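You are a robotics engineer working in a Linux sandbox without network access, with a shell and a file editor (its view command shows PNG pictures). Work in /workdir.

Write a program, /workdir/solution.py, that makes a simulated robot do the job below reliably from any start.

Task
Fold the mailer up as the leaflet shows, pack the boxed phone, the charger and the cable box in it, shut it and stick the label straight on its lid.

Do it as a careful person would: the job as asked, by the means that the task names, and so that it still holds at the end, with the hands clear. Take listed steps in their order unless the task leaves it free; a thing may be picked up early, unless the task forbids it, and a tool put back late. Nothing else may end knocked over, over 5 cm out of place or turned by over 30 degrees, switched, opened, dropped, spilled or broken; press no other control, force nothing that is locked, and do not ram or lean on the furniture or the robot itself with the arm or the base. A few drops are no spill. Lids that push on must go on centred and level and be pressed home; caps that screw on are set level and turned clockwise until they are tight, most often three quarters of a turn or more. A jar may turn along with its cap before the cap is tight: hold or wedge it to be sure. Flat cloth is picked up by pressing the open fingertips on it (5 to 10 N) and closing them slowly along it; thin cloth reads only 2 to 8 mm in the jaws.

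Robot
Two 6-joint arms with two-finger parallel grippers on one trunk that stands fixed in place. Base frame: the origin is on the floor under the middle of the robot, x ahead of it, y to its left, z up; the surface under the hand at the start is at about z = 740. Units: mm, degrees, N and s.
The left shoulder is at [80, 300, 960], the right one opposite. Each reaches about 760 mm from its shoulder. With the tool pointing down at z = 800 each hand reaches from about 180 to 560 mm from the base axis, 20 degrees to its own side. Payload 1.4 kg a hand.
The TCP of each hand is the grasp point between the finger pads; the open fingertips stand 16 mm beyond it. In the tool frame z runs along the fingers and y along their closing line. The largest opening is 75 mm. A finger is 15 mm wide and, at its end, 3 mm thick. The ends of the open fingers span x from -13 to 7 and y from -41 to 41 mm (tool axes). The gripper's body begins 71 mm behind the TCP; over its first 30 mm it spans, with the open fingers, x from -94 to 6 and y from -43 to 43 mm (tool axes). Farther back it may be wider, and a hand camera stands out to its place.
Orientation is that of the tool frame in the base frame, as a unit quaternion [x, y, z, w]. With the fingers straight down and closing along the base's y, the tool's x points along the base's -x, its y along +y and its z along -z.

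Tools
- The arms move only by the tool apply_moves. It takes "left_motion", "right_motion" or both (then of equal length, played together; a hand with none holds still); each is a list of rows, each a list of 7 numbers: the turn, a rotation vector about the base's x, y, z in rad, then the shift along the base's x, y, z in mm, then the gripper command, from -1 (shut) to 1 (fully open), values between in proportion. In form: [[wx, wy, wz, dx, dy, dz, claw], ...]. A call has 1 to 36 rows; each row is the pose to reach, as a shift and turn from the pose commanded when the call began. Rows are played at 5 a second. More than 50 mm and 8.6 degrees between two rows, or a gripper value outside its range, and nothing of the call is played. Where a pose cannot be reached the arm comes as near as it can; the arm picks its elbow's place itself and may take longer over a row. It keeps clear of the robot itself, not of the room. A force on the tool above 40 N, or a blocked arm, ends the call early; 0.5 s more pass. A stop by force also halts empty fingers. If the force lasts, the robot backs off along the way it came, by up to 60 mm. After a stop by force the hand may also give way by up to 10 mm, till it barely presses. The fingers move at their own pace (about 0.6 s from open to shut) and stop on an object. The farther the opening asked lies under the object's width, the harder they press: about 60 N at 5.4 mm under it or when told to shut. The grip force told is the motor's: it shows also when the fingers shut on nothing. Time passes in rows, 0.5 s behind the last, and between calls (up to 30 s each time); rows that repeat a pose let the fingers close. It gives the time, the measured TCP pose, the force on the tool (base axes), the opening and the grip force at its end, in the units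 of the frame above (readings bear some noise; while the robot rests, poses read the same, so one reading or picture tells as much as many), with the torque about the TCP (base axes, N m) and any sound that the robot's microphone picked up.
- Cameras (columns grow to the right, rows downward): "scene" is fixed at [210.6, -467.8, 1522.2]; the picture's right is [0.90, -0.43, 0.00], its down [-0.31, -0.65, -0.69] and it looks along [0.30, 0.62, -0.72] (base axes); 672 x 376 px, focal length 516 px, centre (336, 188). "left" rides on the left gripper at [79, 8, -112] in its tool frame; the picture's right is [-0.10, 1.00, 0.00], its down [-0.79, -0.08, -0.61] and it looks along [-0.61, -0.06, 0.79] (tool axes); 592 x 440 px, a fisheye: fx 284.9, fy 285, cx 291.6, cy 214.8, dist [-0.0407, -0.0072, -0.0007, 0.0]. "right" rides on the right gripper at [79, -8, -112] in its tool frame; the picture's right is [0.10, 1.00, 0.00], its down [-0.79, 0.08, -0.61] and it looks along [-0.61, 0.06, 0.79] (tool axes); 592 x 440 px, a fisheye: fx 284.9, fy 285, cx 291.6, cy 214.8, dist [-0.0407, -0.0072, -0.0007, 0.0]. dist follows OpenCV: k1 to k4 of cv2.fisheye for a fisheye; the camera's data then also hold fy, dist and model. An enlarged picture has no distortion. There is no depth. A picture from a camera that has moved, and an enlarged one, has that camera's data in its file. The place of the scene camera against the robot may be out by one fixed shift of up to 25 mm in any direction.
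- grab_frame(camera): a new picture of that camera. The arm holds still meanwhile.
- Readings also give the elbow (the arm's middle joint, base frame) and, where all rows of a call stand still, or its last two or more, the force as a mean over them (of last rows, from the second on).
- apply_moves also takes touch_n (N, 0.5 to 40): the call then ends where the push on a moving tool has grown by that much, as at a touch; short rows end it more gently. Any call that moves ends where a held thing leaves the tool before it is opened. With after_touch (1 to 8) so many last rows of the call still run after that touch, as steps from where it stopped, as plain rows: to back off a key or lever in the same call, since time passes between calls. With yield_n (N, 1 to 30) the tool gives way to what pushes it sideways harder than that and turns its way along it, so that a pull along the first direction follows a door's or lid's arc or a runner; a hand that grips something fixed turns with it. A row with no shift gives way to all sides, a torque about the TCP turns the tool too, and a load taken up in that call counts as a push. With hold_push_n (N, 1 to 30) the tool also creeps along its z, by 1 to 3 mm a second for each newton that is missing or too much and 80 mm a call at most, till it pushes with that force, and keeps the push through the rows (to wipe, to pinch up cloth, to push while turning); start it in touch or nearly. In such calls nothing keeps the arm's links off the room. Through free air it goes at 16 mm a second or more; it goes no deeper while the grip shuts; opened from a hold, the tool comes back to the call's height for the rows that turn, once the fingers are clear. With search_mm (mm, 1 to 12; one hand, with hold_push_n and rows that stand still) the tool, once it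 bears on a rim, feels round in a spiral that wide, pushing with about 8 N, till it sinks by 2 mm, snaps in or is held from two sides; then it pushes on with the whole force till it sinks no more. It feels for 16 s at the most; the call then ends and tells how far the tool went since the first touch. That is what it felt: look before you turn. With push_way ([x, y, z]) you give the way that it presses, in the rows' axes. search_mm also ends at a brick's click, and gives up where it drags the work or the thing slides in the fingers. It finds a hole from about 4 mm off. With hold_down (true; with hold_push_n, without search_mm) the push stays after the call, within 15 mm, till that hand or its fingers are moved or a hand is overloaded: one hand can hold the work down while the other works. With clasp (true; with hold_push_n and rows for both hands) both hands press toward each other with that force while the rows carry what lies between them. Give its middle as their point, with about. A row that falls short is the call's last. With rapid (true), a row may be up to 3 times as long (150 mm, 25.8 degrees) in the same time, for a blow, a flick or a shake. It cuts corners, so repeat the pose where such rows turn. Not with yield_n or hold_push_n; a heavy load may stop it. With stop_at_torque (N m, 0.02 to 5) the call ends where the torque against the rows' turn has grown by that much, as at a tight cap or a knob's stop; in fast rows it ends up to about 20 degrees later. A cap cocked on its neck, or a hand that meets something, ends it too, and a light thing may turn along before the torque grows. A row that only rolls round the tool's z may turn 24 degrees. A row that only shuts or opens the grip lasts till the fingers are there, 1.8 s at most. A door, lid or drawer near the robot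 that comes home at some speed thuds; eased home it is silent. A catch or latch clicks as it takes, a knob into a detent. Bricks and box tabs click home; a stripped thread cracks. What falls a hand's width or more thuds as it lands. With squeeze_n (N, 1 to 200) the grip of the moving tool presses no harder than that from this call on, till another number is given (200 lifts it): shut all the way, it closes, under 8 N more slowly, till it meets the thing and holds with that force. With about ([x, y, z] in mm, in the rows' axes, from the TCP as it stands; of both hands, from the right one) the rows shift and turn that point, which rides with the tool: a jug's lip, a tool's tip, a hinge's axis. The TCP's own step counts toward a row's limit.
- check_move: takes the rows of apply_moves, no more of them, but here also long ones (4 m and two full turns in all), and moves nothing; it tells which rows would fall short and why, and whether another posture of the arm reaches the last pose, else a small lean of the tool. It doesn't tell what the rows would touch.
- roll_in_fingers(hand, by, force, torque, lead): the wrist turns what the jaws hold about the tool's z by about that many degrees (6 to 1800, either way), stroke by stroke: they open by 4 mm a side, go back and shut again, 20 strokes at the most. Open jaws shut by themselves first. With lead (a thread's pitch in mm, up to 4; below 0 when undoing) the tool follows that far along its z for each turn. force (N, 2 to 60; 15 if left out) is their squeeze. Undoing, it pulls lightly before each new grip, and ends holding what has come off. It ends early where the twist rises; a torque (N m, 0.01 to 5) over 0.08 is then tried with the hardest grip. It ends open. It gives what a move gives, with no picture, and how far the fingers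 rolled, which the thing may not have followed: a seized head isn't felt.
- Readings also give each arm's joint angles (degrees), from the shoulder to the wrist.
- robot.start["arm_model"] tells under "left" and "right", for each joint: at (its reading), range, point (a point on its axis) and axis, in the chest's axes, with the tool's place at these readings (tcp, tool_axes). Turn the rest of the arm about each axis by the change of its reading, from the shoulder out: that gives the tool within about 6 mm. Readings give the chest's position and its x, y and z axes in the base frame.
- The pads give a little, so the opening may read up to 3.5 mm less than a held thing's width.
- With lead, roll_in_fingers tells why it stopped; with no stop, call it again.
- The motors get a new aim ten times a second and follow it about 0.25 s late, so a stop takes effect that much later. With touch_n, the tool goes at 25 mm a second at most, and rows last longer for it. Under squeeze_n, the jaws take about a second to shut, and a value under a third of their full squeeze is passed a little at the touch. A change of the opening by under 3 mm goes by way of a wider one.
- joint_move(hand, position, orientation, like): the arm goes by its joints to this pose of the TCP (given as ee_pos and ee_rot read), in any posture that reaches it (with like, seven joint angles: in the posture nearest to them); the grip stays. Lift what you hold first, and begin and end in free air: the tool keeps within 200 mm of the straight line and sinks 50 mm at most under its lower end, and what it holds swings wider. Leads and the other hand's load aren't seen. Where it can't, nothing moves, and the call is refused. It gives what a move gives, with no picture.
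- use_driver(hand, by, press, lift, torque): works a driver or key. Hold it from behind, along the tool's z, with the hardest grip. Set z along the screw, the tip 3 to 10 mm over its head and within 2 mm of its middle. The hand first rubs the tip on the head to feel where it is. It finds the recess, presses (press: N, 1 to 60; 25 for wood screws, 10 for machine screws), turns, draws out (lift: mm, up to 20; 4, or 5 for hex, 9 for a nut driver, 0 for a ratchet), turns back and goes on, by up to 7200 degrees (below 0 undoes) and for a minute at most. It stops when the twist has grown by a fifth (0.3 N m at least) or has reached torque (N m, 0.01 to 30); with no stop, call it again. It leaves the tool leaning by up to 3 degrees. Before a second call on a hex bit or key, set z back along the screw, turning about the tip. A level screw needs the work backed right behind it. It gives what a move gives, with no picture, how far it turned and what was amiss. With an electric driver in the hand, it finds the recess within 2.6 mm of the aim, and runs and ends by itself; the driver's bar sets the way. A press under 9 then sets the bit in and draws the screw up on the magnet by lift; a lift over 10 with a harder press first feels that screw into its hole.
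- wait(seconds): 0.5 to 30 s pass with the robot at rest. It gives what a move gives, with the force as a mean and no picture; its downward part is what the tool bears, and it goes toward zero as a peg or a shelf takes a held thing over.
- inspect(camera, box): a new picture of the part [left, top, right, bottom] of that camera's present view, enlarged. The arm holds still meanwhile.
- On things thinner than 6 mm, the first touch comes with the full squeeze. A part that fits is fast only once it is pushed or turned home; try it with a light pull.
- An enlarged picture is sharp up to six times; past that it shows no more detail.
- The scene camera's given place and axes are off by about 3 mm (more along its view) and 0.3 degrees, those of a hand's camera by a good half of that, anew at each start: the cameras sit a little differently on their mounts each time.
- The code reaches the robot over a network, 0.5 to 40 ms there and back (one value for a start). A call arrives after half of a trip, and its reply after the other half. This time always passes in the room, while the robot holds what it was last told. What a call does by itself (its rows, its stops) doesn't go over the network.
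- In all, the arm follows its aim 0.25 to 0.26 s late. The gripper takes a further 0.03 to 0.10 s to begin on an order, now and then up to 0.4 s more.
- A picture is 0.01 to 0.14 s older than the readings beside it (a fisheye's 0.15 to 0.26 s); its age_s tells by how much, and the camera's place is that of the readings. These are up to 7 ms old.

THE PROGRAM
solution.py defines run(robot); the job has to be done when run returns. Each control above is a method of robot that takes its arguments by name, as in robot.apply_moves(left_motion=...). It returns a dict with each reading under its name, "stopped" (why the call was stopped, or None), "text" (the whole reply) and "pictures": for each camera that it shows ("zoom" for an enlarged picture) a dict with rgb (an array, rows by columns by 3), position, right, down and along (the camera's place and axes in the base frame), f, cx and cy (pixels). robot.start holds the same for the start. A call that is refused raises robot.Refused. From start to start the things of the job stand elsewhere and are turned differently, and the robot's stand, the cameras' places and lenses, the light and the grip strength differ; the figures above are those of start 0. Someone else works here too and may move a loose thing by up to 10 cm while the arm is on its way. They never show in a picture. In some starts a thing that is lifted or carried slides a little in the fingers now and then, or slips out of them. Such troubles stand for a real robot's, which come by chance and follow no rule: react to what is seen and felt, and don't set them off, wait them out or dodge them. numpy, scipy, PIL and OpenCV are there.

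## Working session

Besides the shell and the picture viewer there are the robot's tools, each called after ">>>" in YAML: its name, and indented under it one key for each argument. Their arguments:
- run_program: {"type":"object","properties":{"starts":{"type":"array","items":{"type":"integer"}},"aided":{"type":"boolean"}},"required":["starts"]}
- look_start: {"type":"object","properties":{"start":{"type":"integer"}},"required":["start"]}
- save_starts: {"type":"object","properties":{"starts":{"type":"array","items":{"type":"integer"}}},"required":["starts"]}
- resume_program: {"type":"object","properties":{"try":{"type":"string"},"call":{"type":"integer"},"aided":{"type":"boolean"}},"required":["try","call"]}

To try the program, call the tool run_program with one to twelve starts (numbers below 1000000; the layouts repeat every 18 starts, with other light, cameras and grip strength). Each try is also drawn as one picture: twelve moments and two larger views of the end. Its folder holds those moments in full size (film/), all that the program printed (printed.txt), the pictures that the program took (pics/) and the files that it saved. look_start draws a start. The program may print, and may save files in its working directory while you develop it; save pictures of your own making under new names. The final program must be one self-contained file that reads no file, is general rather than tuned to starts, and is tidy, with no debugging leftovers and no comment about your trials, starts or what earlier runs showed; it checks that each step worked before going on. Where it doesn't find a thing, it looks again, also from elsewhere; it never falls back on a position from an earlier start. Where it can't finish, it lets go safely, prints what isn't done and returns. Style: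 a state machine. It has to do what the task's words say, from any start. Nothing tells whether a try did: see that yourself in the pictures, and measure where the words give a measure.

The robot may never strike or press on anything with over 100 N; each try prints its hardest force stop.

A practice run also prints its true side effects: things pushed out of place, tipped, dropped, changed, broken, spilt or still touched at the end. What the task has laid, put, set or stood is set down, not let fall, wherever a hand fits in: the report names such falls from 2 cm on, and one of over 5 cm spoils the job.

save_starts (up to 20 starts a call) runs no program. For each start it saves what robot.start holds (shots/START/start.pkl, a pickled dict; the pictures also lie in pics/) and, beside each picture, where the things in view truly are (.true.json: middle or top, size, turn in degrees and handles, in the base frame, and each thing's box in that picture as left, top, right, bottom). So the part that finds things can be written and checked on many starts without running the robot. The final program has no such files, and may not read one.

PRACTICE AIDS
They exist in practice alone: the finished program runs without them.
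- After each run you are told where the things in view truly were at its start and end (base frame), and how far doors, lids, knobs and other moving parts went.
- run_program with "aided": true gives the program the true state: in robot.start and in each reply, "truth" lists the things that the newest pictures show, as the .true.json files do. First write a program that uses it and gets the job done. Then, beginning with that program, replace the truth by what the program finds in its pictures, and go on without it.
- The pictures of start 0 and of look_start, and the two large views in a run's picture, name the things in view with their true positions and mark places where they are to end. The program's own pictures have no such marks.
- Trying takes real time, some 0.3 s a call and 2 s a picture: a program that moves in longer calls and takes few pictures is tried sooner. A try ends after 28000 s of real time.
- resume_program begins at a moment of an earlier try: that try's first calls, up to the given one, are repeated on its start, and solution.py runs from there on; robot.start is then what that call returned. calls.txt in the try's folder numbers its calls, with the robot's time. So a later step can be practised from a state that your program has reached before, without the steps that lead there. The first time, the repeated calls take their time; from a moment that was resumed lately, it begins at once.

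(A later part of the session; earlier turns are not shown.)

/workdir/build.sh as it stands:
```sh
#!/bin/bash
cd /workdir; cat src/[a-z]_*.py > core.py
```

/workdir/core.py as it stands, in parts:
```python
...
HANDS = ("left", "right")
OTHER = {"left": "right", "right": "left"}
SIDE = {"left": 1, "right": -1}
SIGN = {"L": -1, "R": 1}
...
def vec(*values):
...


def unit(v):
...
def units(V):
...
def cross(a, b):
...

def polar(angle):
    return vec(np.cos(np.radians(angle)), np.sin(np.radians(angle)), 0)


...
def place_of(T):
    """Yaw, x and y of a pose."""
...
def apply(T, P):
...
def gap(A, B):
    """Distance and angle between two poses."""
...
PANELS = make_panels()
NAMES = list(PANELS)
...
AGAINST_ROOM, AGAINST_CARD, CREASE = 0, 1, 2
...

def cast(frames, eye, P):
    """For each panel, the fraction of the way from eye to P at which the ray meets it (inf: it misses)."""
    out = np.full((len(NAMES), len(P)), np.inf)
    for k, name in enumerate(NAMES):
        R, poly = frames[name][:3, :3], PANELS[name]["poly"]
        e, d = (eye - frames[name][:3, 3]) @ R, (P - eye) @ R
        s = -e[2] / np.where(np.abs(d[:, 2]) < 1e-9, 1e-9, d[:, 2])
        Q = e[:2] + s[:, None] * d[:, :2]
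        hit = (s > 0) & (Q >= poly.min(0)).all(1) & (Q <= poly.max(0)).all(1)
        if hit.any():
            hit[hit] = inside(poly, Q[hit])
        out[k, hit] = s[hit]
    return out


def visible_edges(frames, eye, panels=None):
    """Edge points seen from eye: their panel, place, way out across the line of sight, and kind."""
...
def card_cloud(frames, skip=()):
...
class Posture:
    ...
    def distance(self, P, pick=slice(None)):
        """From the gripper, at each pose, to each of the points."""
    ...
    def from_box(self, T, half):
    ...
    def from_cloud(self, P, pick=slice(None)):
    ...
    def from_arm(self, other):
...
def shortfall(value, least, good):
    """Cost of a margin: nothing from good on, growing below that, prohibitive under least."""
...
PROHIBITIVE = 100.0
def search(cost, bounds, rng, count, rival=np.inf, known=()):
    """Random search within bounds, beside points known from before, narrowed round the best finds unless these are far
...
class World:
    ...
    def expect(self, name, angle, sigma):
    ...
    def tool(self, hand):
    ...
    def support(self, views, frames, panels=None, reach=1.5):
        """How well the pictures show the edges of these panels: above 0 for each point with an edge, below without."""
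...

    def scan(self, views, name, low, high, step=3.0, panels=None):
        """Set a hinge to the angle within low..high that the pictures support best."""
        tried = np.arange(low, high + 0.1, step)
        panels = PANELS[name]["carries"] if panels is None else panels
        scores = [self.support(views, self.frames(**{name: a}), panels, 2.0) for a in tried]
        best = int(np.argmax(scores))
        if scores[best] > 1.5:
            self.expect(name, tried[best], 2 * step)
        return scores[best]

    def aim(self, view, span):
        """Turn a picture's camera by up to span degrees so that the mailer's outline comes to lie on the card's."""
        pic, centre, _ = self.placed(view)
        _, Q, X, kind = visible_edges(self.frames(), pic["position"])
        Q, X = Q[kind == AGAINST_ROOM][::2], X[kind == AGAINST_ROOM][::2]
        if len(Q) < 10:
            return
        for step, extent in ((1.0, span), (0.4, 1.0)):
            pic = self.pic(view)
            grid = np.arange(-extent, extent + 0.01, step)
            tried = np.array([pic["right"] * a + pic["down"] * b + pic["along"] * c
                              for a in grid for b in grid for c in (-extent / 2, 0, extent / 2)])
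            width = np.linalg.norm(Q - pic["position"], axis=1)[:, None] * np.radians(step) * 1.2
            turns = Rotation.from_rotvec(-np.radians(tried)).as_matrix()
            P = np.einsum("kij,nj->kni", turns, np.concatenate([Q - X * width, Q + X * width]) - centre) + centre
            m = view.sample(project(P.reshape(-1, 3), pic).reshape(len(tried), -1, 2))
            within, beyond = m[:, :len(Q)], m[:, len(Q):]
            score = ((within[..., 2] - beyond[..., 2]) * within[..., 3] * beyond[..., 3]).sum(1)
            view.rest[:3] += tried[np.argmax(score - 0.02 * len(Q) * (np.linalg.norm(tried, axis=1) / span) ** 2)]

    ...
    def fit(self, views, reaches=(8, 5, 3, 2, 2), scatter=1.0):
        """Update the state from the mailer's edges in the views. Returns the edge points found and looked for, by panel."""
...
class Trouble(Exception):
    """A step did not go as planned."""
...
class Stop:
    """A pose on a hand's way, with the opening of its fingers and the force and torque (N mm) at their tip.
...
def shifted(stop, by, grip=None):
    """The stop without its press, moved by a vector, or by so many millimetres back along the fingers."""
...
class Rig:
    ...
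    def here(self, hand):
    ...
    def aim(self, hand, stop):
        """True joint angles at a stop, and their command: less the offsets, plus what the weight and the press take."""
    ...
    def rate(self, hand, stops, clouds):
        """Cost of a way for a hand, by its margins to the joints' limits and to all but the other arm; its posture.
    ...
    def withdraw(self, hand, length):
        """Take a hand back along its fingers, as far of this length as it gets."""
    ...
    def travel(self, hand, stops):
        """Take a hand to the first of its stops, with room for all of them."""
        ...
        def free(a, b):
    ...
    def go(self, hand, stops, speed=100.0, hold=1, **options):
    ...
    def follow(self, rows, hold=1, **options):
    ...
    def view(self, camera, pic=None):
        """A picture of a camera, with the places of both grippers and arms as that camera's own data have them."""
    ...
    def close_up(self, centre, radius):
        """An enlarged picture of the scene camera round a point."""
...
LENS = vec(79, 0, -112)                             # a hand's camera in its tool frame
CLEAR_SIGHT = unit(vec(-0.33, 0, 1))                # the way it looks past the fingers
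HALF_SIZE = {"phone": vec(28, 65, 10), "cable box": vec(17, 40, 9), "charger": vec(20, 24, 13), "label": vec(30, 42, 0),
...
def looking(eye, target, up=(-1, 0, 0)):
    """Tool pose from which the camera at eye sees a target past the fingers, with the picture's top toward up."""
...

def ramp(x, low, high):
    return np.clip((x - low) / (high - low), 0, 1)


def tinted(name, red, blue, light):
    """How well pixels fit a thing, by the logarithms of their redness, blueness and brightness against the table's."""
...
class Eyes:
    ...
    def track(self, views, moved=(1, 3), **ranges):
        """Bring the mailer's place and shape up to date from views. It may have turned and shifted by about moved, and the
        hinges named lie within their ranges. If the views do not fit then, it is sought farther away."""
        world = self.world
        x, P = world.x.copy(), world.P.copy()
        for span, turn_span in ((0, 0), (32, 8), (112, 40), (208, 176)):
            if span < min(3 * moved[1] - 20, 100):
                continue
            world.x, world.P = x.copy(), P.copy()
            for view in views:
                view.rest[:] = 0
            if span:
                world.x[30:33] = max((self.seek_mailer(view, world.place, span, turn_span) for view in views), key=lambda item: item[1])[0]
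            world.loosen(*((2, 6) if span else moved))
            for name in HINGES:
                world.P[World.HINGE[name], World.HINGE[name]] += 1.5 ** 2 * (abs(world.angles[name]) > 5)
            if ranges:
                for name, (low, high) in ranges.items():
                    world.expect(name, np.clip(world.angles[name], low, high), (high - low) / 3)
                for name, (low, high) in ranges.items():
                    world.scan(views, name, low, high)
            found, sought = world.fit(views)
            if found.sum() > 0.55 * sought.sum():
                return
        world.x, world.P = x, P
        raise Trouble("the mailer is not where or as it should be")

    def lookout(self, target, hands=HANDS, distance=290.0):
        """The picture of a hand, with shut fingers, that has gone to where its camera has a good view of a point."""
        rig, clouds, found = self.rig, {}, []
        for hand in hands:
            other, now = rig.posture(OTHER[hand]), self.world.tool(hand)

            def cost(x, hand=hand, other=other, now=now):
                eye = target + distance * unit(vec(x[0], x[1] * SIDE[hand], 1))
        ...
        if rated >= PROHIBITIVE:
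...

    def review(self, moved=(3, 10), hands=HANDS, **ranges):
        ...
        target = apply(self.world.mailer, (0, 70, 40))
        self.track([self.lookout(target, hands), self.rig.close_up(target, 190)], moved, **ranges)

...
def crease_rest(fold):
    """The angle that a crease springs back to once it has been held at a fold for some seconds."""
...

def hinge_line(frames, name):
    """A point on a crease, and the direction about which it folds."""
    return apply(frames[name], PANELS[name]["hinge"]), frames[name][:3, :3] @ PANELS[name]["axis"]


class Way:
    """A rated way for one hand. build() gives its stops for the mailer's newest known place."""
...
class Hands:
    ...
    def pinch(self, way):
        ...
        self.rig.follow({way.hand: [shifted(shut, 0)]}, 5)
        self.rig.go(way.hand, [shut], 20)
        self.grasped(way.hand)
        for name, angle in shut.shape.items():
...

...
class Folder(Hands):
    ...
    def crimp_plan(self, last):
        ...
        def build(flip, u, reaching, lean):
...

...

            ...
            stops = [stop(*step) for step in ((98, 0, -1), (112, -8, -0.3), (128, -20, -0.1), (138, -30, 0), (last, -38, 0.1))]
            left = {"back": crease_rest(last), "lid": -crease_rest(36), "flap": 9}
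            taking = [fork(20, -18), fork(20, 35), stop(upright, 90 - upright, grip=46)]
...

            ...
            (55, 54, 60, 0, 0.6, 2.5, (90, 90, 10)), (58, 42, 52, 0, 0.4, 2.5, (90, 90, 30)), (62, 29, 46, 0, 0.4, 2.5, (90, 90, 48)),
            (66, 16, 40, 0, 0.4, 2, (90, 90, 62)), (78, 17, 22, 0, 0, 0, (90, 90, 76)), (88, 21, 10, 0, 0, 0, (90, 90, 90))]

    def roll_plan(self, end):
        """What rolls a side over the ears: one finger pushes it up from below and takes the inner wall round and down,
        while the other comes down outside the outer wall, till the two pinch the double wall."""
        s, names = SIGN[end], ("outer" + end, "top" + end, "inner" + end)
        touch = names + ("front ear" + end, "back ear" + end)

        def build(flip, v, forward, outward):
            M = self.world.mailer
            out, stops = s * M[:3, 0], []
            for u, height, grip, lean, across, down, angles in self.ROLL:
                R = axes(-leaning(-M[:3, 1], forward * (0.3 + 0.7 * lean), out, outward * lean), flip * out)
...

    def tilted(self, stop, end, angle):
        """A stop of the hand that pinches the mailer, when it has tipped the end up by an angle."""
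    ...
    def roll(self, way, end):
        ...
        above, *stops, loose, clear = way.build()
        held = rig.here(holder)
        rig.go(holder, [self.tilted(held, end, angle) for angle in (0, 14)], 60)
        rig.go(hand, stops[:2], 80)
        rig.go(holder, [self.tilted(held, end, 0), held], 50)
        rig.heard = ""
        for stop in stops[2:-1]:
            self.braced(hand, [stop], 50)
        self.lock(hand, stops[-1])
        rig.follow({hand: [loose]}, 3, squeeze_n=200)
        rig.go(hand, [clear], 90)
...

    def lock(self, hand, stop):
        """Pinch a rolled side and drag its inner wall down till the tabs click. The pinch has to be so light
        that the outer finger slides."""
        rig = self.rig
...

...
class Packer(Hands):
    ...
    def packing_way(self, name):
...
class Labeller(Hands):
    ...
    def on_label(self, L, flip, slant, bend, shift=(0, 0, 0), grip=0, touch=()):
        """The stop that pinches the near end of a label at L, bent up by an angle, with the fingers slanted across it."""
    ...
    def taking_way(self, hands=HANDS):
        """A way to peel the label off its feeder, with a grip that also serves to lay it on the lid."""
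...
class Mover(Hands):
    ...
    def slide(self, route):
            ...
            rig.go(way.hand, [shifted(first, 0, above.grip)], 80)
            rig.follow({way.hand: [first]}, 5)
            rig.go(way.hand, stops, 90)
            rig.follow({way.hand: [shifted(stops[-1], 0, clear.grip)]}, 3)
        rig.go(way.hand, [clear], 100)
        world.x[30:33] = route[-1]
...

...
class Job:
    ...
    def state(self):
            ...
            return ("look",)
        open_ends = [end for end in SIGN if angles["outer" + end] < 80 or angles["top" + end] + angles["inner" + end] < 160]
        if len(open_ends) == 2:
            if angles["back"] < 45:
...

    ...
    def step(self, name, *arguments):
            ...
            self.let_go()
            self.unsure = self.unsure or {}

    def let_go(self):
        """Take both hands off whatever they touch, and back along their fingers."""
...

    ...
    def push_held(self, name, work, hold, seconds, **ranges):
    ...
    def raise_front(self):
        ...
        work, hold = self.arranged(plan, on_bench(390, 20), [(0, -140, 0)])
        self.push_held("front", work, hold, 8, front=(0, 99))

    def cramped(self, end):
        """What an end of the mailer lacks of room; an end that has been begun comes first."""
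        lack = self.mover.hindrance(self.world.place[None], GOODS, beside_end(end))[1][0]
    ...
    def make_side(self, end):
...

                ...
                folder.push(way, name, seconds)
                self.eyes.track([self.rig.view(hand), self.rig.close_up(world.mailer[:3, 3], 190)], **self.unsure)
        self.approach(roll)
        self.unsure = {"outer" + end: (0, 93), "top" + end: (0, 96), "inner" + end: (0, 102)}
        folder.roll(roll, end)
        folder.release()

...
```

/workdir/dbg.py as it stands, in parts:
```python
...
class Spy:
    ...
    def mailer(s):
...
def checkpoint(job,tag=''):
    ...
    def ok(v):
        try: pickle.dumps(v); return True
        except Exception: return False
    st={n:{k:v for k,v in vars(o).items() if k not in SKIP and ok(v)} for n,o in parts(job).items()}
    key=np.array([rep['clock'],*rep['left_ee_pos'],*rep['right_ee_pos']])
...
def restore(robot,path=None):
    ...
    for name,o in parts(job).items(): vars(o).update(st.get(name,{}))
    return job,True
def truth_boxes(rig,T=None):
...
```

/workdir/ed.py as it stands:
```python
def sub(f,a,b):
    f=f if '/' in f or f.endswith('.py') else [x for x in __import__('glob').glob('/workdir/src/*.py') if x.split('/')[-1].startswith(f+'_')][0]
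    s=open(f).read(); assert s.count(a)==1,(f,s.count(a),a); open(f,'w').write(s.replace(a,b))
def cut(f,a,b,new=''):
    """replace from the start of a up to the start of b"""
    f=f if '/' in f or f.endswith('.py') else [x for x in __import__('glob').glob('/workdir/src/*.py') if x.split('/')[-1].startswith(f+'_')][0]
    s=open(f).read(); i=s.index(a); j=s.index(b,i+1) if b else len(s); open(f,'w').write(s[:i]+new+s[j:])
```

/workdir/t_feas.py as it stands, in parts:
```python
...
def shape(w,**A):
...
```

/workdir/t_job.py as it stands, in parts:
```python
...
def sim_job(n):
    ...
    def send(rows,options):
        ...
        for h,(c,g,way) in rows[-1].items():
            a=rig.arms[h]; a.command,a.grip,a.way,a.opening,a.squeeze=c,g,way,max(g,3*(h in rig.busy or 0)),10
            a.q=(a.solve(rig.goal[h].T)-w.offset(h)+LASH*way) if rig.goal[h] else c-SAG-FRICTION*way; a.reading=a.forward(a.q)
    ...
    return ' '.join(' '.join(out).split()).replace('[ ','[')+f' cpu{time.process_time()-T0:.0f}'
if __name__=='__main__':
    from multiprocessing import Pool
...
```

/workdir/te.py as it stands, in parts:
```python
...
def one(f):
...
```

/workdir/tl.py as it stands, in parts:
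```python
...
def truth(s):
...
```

View /workdir/tmp.png

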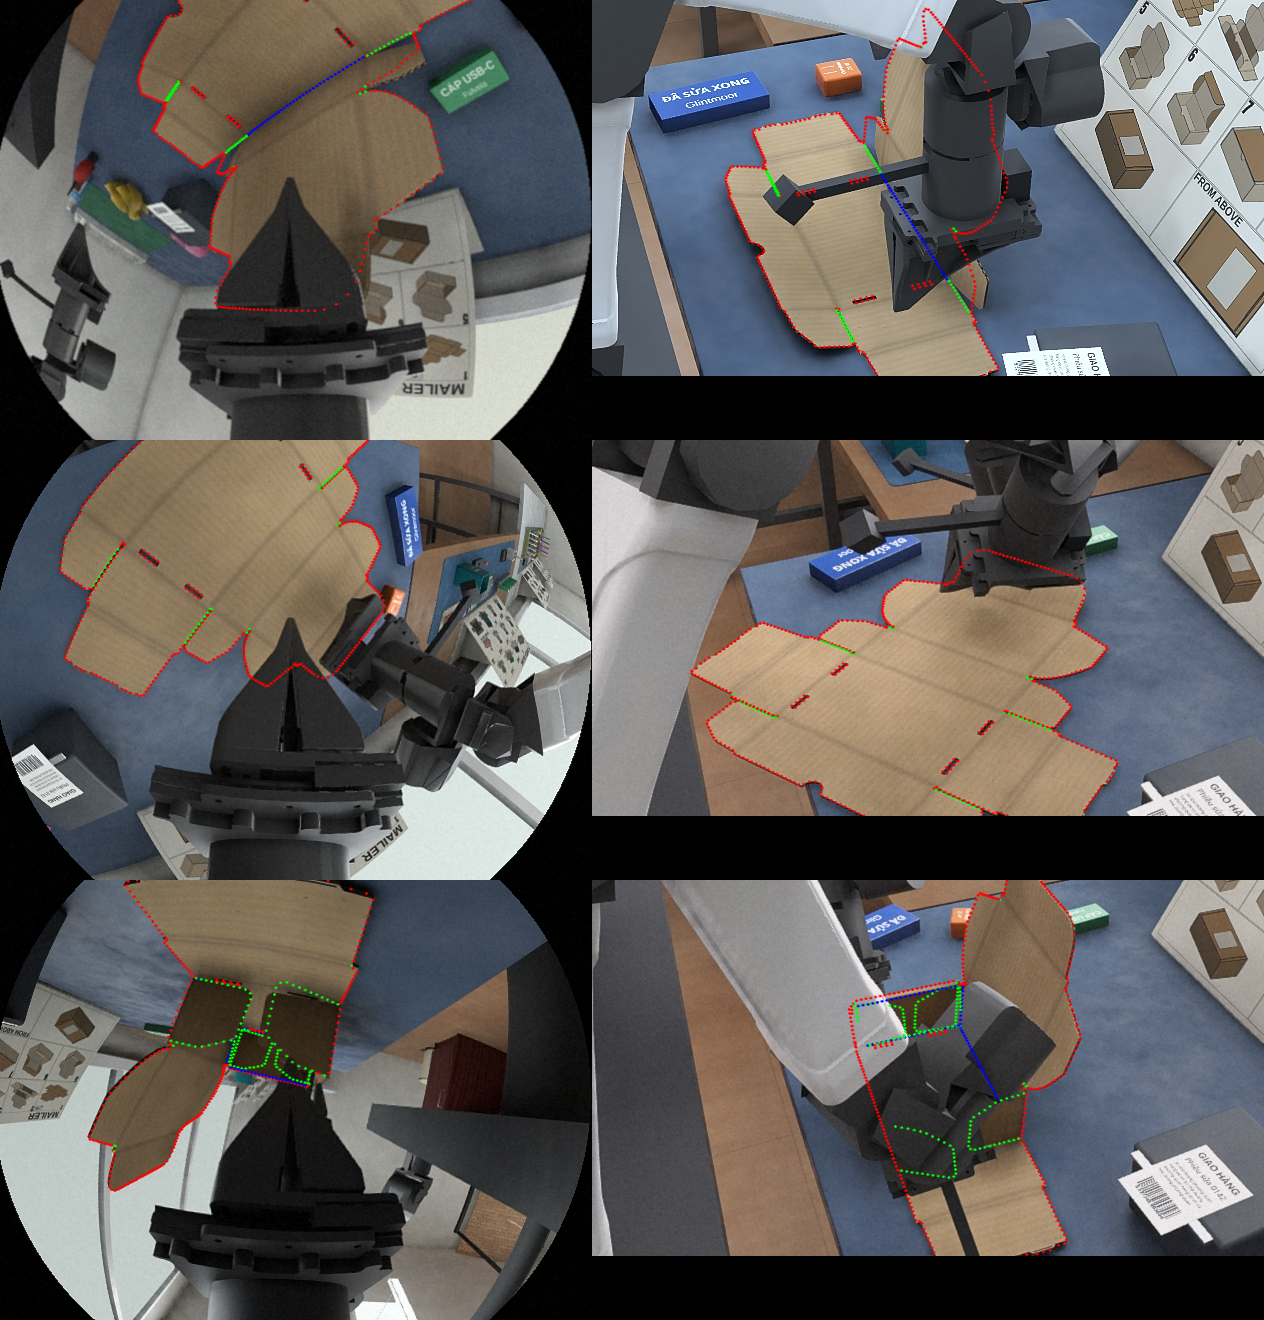

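```bash
cd /workdir; export OMP_NUM_THREADS=1; cat > e1.py <<'E'
from ed import *
cut('d','    def scan(self','    def aim(self','''    def scan(self, views, name, low, high, skip=()):
        """Set a hinge to the angle within low..high that the pictures support best; in doubt, it stays as expected.
        The panels beyond the hinges in skip tell nothing."""
        expected = np.clip(self.angles[name], low, high)
        tried = np.append(np.arange(low, high + 0.1, 3.0), expected)
        panels = [k for k in PANELS[name]["carries"] if not any(k in PANELS[other]["carries"] for other in skip)]
        scores = np.array([self.support(views, self.frames(**{name: a}), panels, 2.0) for a in tried])
        self.expect(name, tried[np.argmax(scores - 2.5 * ramp(np.abs(tried - expected), 0, 25))], 5)

''')
s='''def ramp(x, low, high):
    return np.clip((x - low) / (high - low), 0, 1)


'''
sub('f',s,''); sub('a','def polar(',s+'def polar(')
cut('f','''            if ranges:
                for name''','''            found, sought = world.fit(views)
            if found.sum() > 0.55''','''            for name, (low, high) in ranges.items():
                world.scan(views, name, low, high, [other for other in ranges if NAMES.index(other) in PANELS[name]["carries"][1:]])
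''')
cut('f','    def lookout(self',None,'''    def blindness(self, posture, other, hinges):
        """How badly the camera of a posture shows the angles of these hinges, past its own gripper and the other one."""
        T, frames = posture.T[0], self.world.frames()
        eye = apply(T, LENS)
        panel, Q, X, kind = visible_edges(frames, eye, [NAMES.index(name) for name in hinges])
        sight = (Q - eye) / np.linalg.norm(Q - eye, axis=1)[:, None] ** 2
        seen = (units(sight) @ T[:3, :3] @ LENS_AXIS > 0.75) * np.where(kind == AGAINST_ROOM, 1, 0.4)
        for gripper, reach in ((posture, units(sight)[:, None] * np.arange(50, 160, 18)[:, None]), (other, (Q - eye)[:, None] * np.arange(0.3, 1, 0.1)[:, None])):
            seen = seen * (gripper.distance((eye + reach).reshape(-1, 3)).reshape(reach.shape[:2]).min(1) > 8)
        cost = 0
        for name in hinges:
            point, axis = hinge_line(frames, name)
            told = ((cross(axis, Q - point) * X).sum(1) * np.linalg.norm(sight, axis=1)) ** 2 @ (seen * (panel == NAMES.index(name)))
            cost += 0.3 / (told + 0.03)
        return cost

    def lookout(self, target, hands=HANDS, hinges=()):
        """The picture of a hand, with shut fingers, that has gone to where its camera has a good view of a point and of these hinges."""
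        rig, clouds, found = self.rig, {}, []
        for hand in hands:
            other, now = rig.posture(OTHER[hand]), self.world.tool(hand)

            def cost(x, hand=hand, other=other, now=now):
                eye = target + x[3] * unit(vec(x[0], x[1] * SIDE[hand], 1))
                stop = Stop(looking(eye, target, polar(180 + x[2] * SIDE[hand])))
                rated, posture = rig.rate(hand, [stop], clouds)
                rated += shortfall(posture.from_arm(other), 25, 60) * (1 if OTHER[hand] in rig.busy else 0.03) + gap(now, stop.T)[0] / 150
                rated += self.blindness(posture, other, hinges) if hinges and rated < PROHIBITIVE else 10 * len(hinges)
                return rated + ((x[0] + 0.4) / 0.45) ** 2 + ((x[1] - 0.6) / 0.45) ** 2 + (x[2] / 70) ** 2, (hand, stop)
            found.append(search(cost, [(-1.1, 0.4), (-0.5, 1.3), (-90, 60), (260, 340)], rig.rng, 32)[:2])
        rated, (hand, stop) = min(found, key=lambda item: item[0])
        if rated >= PROHIBITIVE:
            raise Trouble("there is no place to look from")
        rig.travel(hand, [stop])
        return rig.view(hand)

    def review(self, moved=(3, 10), hands=HANDS, **ranges):
        """Look at the whole mailer with a hand's camera and the scene camera."""
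        rig, frames = self.rig, self.world.frames()
        middle = apply(self.world.mailer, (0, 60, 40))
        target = np.mean([middle] + [card_cloud(frames, set(NAMES) - set(ranges)).mean(0)] * bool(ranges), 0)
        for hand in set(HANDS) - rig.busy:
            if len(hands) == 2 and ranges and rig.posture(hand).from_cloud(card_cloud(frames))[0] < 60:
                rig.withdraw(hand, 50)
        self.track([self.lookout(target, hands, list(ranges)), rig.close_up(middle, 190)], moved, **ranges)
''')
cut('f','''        for hand in set(HANDS) - rig.busy:''','''        self.track([self.lookout(target''')
sub('f','''CLEAR_SIGHT = ''','''LENS_AXIS = vec(-0.61, 0, 0.79)
CLEAR_SIGHT = ''')
s='''def hinge_line(frames, name):
    """A point on a crease, and the direction about which it folds."""
    return apply(frames[name], PANELS[name]["hinge"]), frames[name][:3, :3] @ PANELS[name]["axis"]


'''
sub('g',s,''); sub('a','def cast(',s+'def cast(')
sub('g','''"lid": -crease_rest(36), "flap": 9}''','''"lid": -crease_rest(36), "flap": 9, "back earL": -12, "back earR": -12}''')
cut('g','''        self.lock(hand, stops[-1])
''','    def lock(','''        locked = self.lock(hand, stops[-1])
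        rig.follow({hand: [loose]}, 3, squeeze_n=200)
        rig.go(hand, [clear], 90)
        for name, angle in zip(loose.shape, (90, 80, 100)):
            self.world.expect(name, angle, 1)
        return locked

''')
sub('g','''                return
''','''                return True
        return False
''')
sub('g','''that the outer finger slides."""''','''that the outer finger slides. Returns whether they did."""''')
sub('g','''        held = rig.here(holder)
        rig.go(holder, [self.tilted(held, end, angle) for angle in (0, 14)], 60)
        rig.go(hand, stops[:2], 80)
        rig.go(holder, [self.tilted(held, end, 0), held], 50)
        rig.heard = ""
        for stop in stops[2:-1]:
''','''        held, rig.heard = rig.here(holder), ""
        if self.world.angles["outer" + end] < 25:
            rig.go(holder, [self.tilted(held, end, angle) for angle in (0, 14)], 60)
            rig.go(hand, stops[:2], 80)
            rig.go(holder, [self.tilted(held, end, 0), held], 50)
            stops = stops[2:]
        for stop in stops[:-1]:
''')
sub('g','''        touch = names + ("front ear" + end, "back ear" + end)

''','''        touch = names + ("front ear" + end, "back ear" + end)
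        outer, top, inner = (self.world.angles[name] for name in names)
        steps = self.ROLL if outer < 25 else self.ROLL[9:] if outer + top + inner > 215 else self.ROLL_ON + self.ROLL[9:]

''')
sub('g','down, angles in self.ROLL:','down, angles in steps:')
sub('g','''(88, 21, 10, 0, 0, 0, (90, 90, 90))]
''','''(88, 21, 10, 0, 0, 0, (90, 90, 90))]
    # The same for a side that stands half open.
    ROLL_ON = [(78, 80, 75, 0.95, 0, 0, (52, 60, 50)), (58, 72, 66, 0.75, -0.6, 0.5, (68, 60, 50)), (48, 60, 62, 0.4, -0.4, 2, (85, 70, 45))]
''')
sub('z','''        open_ends = [end for end in SIGN if angles["outer" + end] < 80 or angles["top" + end] + angles["inner" + end] < 160]
        if len(open_ends) == 2:''','''        open_ends = [end for end in SIGN if end not in self.done]
        if max(angles["outer" + end] for end in SIGN) < 25:''')
sub('z','''                self.eyes.track([self.rig.view(hand), self.rig.close_up(world.mailer[:3, 3], 190)], **self.unsure)
''','''                self.eyes.review((1, 3), [hand], **self.unsure)
''')
sub('z','''        folder.roll(roll, end)
''','''        if folder.roll(roll, end):
            self.done.add(end)
            self.unsure = {}
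''')
sub('z','''        self.push_held("front", work, hold, 8, front=(0, 99))
''','''        self.push_held("front", work, hold, 8, front=(0, 99))
        for end in SIGN:
            self.world.expect("front ear" + end, -7, 4)
''')
sub('k','''            rig.follow({way.hand: [first]}, 5)
''','''            rig.follow({way.hand: [first]}, 5)
            if not 1 < rig.arms[way.hand].opening < 6:
                raise Trouble("the fingers have missed the mailer")
''')
sub('g','''        self.rig.go(way.hand, [shut], 20)
''','''        if not 1 < self.rig.arms[way.hand].opening < 6:
            raise Trouble("the fingers have missed the mailer")
        self.rig.go(way.hand, [shut], 20)
''')
sub('z','''            self.unsure = self.unsure or {}
''','''            self.unsure = self.unsure or self.loose_hinges()
''')
sub('z','''    def let_go(self):''','''    def loose_hinges(self):
        """Ranges round the angles of the lid and its flap, which anything may have bent once they stand free."""
        angles = self.world.angles
        return {name: (angles[name] - 30, angles[name] + 30) for name in ("lid", "flap") if 45 < angles["back"] + angles["lid"] < 165}

    def let_go(self):''')
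sub('/workdir/t_job.py','''max(g,3*(h in rig.busy or 0)),10''','''max(g,3*(h in rig.busy or g==0 and a.opening>2)),10''')
sub('/workdir/dbg.py','''    return job,True''','''    for e in SIGN:
        if job.world.angles['outer'+e]>80 and truth.get('mailer '+{'L':'left','R':'right'}[e]+' outer wall',{}).get('now',0)>85: job.done.add(e)
    return job,True''')
E
python e1.py; ./build.sh; python te.py 086; time python t_job.py "[10,8]"
```

```text
086_1:106 0.74 flap:48!28
086_1:186 FAILED0.08 wingL:0!-14 lid:1!27 flap:25!3 back:62!85
086_10:141 0.66 back:71!85 lid:7!-15 flap:27!7
086_10:208 0.81 feR:57!68
086_10:260 0.67 topR:86!46 innerR:26!65
086_10:296 0.67 topR:86!46 innerR:24!65
086_14:169 0.78 flap:-6!-34
086_8:145 0.70 lid:3!-14 flap:-7!11
086_8:255 0.71 topL:91!80
086_8:309 0.76 feR:68!85
086_8:361 0.61 topR:91!78
35 tracks, cpu 0.2 share 0.771
10:[-91 359 -2] >[-121 314 -2] lift_flap(8) raise_back(3) >[-91 389 -2] lift_front(3) >[-91 374 -2] crimp_back(6) raise_front(9) make_sideR(17) make_sideL(18) packphone(1) packcharger(1) packcable box(1) fold_wingL(3) fold_wingR(4) shut(3) stick_label(6) cpu87
8:[-93 422 51] >[-53 362 51] lift_flap(7) raise_back(3) >[-93 392 51] lift_front(3) crimp_back(3) raise_front(14) make_sideR(20) make_sideL(19) packphone(1) packcharger(2) packcable box(1) fold_wingL(3) fold_wingR(3) shut(2) stick_label(7) cpu94
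real	1m35.762s
user	2m57.936s
sys	0m3.605s
```

```bash
cd /workdir; export OMP_NUM_THREADS=1; cat > e1.py <<'E'
from ed import *
cut('d','    def scan(self','    def aim(self','''    def scan(self, views, ranges):
        """Set hinges, parents first, to the angles within their ranges that the pictures support best.
        In doubt, they stay as expected."""
        best = [(0.0, {})]
        for name, (low, high) in ranges.items():
            expected, carried = np.clip(self.angles[name], low, high), PANELS[name]["carries"]
            later = [k for other in ranges if NAMES.index(other) in carried[1:] for k in PANELS[other]["carries"]]
            panels, grown = np.setdiff1d(carried, later), []
            for (score, shape), angle in itertools.product(best, [expected, *np.arange(low, high + 0.1, 3.0)]):
                shape = {**shape, name: angle}
                grown.append((score + self.support(views, self.frames(**shape), panels, 2.0) - 3 * ramp(abs(angle - expected), 0, 25), shape))
            best = sorted(grown, key=lambda item: -item[0])[:9 if later else 1]
        for name, angle in best[0][1].items():
            self.expect(name, angle, 5)

''')
cut('f','''            for name, (low, high) in ranges.items():
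                world.scan''','''            found, sought = world.fit(views)
            if found.sum() > 0.55''','''            world.scan(views, ranges)
''')
E
python e1.py; ./build.sh; python te.py 086; python tt.py 086_start8 145; cp tmp.png tmp_a.png;  python tt.py 086_start1 106; python -c "
import cv2,numpy as np
cv2.imwrite('tmp.png',np.vstack([cv2.imread(f)[:440,:1264] for f in ('tmp_a.png','tmp.png')]))"
```

```text
086_1:106 0.74 flap:39!28
086_1:186 FAILED0.08 wingL:0!-14 lid:1!27 flap:25!3 back:62!85
086_10:141 0.71 flap:27!7
086_10:208 0.81 feR:57!68
086_10:260 0.70 topR:78!46 innerR:35!65
086_10:296 0.64 topR:72!46 innerR:39!65
086_14:169 0.78 flap:15!-34
086_8:255 0.71 topL:91!80
086_8:309 0.76 feR:68!85
086_8:361 0.61 topR:93!78 innerR:94!101
35 tracks, cpu 0.7 share 0.775
front=13 beR=-11 beL=-11 back=84 lid=-14 flap=11 [385, 28, 741, -93, 0] {'back': (60, 96), 'lid': (-33, 21), 'flap': (-6, 39)} [ 3. 10.]
465 593 d[0 -3 0] back earR:-0!-11 back earL:-0!-11
flap=28 back=66 [452, -150, 741, 11, 0] {'back': (0, 90), 'lid': (-6, 30), 'flap': (0, 48)} [ 3. 10.]
366 495 d[-1 -3 -10] flap:39!28
```

View /workdir/tmp.png

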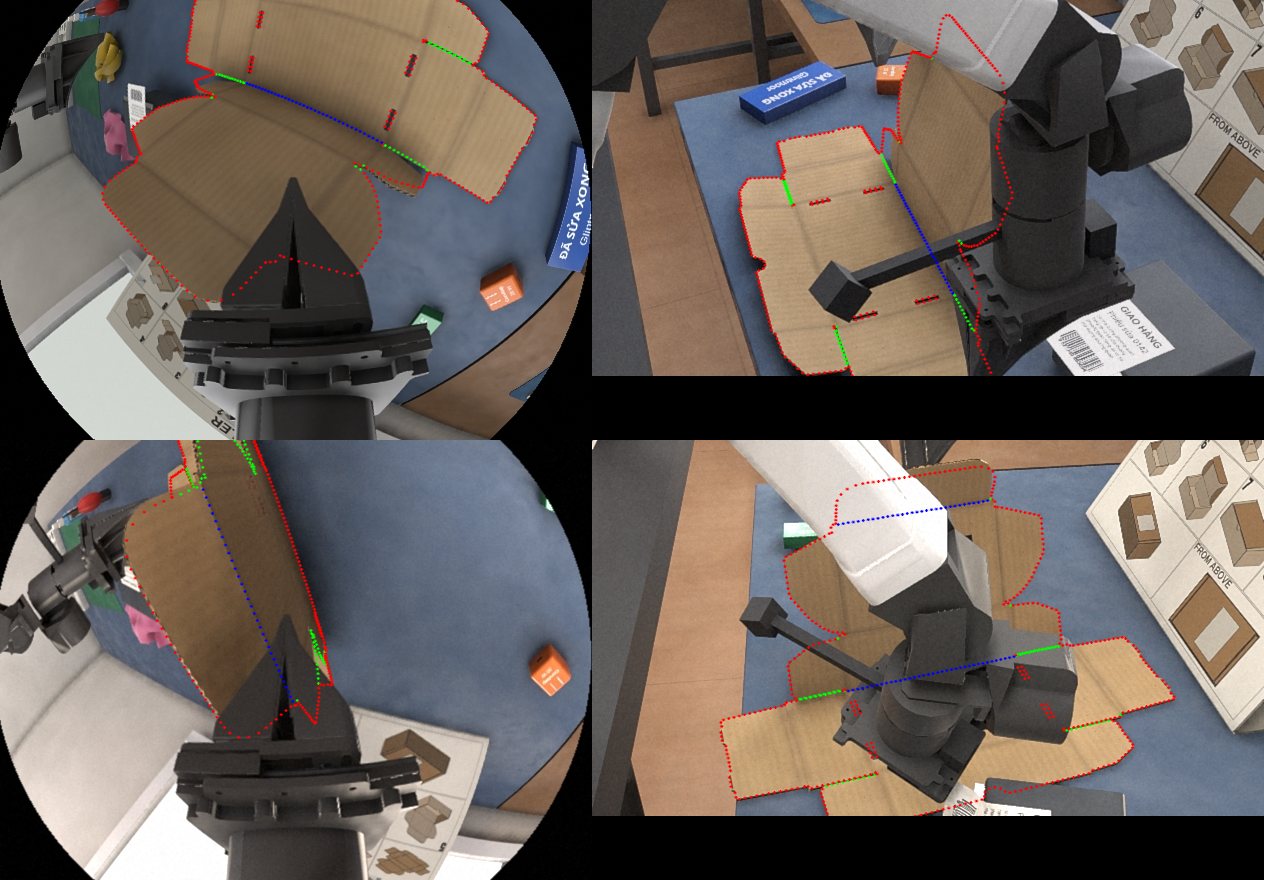

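```bash
cd /workdir; export OMP_NUM_THREADS=1; cat > t2.py <<'E'
from t_job import *
def one(n):
    job=sim_job(n); w=job.world; rig=job.rig; w.x[30:33]=-90,375,0
    for k,v in dict(front=86,back=85,lid=-15,flap=9).items(): w.expect(k,v,1)
    for e in SIGN:
        for k,v in (('front ear',90),('back ear',90),('outer',90),('top',80),('inner',100)): w.expect(k+e,v,1)
    out=f'{n}:'
    for g in GOODS:
        way=job.packer.packing_way(g); out+=f' {g[:3]}{place_of(rig.boxes[g][0]).astype(int)}{way.hand[0]}{way.cost:.0f}'
    for k,v in dict(back=90,lid=91,flap=89,wingL=90,wingR=90).items(): w.expect(k,v,1)
    for g in GOODS: del rig.boxes[g]
    way=job.labeller.taking_way(); out+=f' label{place_of(rig.boxes["label"][0]).astype(int)}{way.hand[0]}{way.cost:.0f}'
    return ' '.join(out.split()).replace('[ ','[')
if __name__=='__main__':
    from multiprocessing import Pool
    for o in Pool(2).imap(one,range(18)): print(o,flush=True)
E
time python t2.py
```

```text
0: pho[-90 319 342]l1 cha[29 631 272]l4 cab[-125 474 275]l0 label[-117 472 -153]l4
1: pho[-83 361 300]l0 cha[-24 532 231]l0 cab[89 327 186]l0 label[-105 448 -365]r4
2: pho[-47 358 349]l1 cha[157 566 339]l2 cab[148 664 366]l431 label[-67 375 -202]l5
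3: pho[-75 343 277]l0 cha[17 567 153]l1 cab[54 552 239]l1 label[-71 305 -404]r313
4: pho[97 274 269]l1 cha[-2 521 208]l2 cab[46 400 229]l0 label[-58 356 -353]r9
5: pho[-17 360 223]l1 cha[-36 453 218]l0 cab[107 599 233]l1 label[-115 353 -408]r5
6: pho[114 376 323]l0 cha[-168 692 336]l431 cab[-134 553 329]l0 label[-109 394 -283]r4
7: pho[-106 340 339]l0 cha[16 632 227]l231 cab[-115 687 337]l6 label[-118 510 -187]l4
8: pho[111 392 347]l0 cha[-114 522 318]l0 cab[95 656 274]l2 label[-87 496 -229]r4
9: pho[-106 287 347]l0 cha[-54 438 386]l0 cab[127 720 365]l420 label[-81 255 -258]l374
10: pho[-84 293 288]l0 cha[91 450 286]l0 cab[11 505 185]l5 label[-103 465 -295]r4
11: pho[-59 400 369]l0 cha[167 293 243]l0 cab[-14 574 380]l1 label[-73 493 -227]r4
12: pho[-78 473 369]l0 cha[158 415 500]l0 cab[166 643 395]l431 label[-118 227 -164]l327
13: pho[71 519 200]l0 cha[180 650 252]l431 cab[38 656 158]l6 label[-102 449 -421]r4
14: pho[-86 299 326]l0 cha[-21 501 255]l0 cab[-116 525 396]l0 label[-119 224 -308]r318
15: pho[85 305 248]l0 cha[7 595 156]l5 cab[107 524 247]l0 label[-78 393 -336]r6
16: pho[-148 614 490]r431 cha[-105 382 364]l0 cab[109 728 330]r431 label[-86 566 -164]r4
17: pho[-13 386 289]l0 cha[106 600 199]l1 cab[142 498 134]l137 label[-97 430 -373]r5
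real	0m11.862s
user	0m21.788s
sys	0m0.127s
```

```bash
cd /workdir; export OMP_NUM_THREADS=1; cat > t3.py <<'E'
from t_job import *
def shut_job(n):
    job=sim_job(n); w=job.world; rig=job.rig; w.x[30:33]=-90,400,60
    for e in SIGN:
        for k,v in (('front ear',90),('back ear',90),('outer',90),('top',80),('inner',100)): w.expect(k+e,v,1)
    for k,v in dict(front=87,back=90,lid=91,flap=89,wingL=90,wingR=90).items(): w.expect(k,v,1)
    for g in GOODS: del rig.boxes[g]
    return job
if __name__=='__main__':
  for n in (3,9,12,14):
    job=shut_job(n); rig=job.rig; lb=job.labeller; L=rig.boxes['label'][0]; clouds={}; print(n,place_of(L).astype(int),[g.min().round() for _,g in rig.clutter])
    for hand in HANDS:
      for flip in (1,-1):
        ok=[]
        for bend in (0,20,35,50,65,80):
            good=[]
            for slant in range(-120,121,15):
                shut=lb.on_label(L,flip,slant,bend,touch=('label','feeder')); stops=[shifted(shut,30,32),shifted(shut,0,32),shut]
                c,P=rig.rate(hand,stops,clouds)
                if c<100 and P.from_box(*rig.boxes['feeder']).min()>0: good.append(slant)
            if good: ok.append(f'b{bend}:{good[0]}..{good[-1]}({len(good)})')
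        if ok: print('  ',hand,flip,*ok)
E
python t3.py
```

```text
3 [ -71  305 -404] [np.float32(0.0), np.float32(0.0)]
   right 1 b65:0..30(3) b80:0..30(3)
   right -1 b80:30..30(1)
9 [ -81  255 -258] [np.float32(0.0), np.float32(0.0)]
   right 1 b80:-15..15(3)
12 [-118  227 -164] []
   right -1 b80:30..30(1)
14 [-119  224 -308] [np.float32(0.0), np.float32(0.0)]
   right -1 b65:45..45(1) b80:30..30(1)
```

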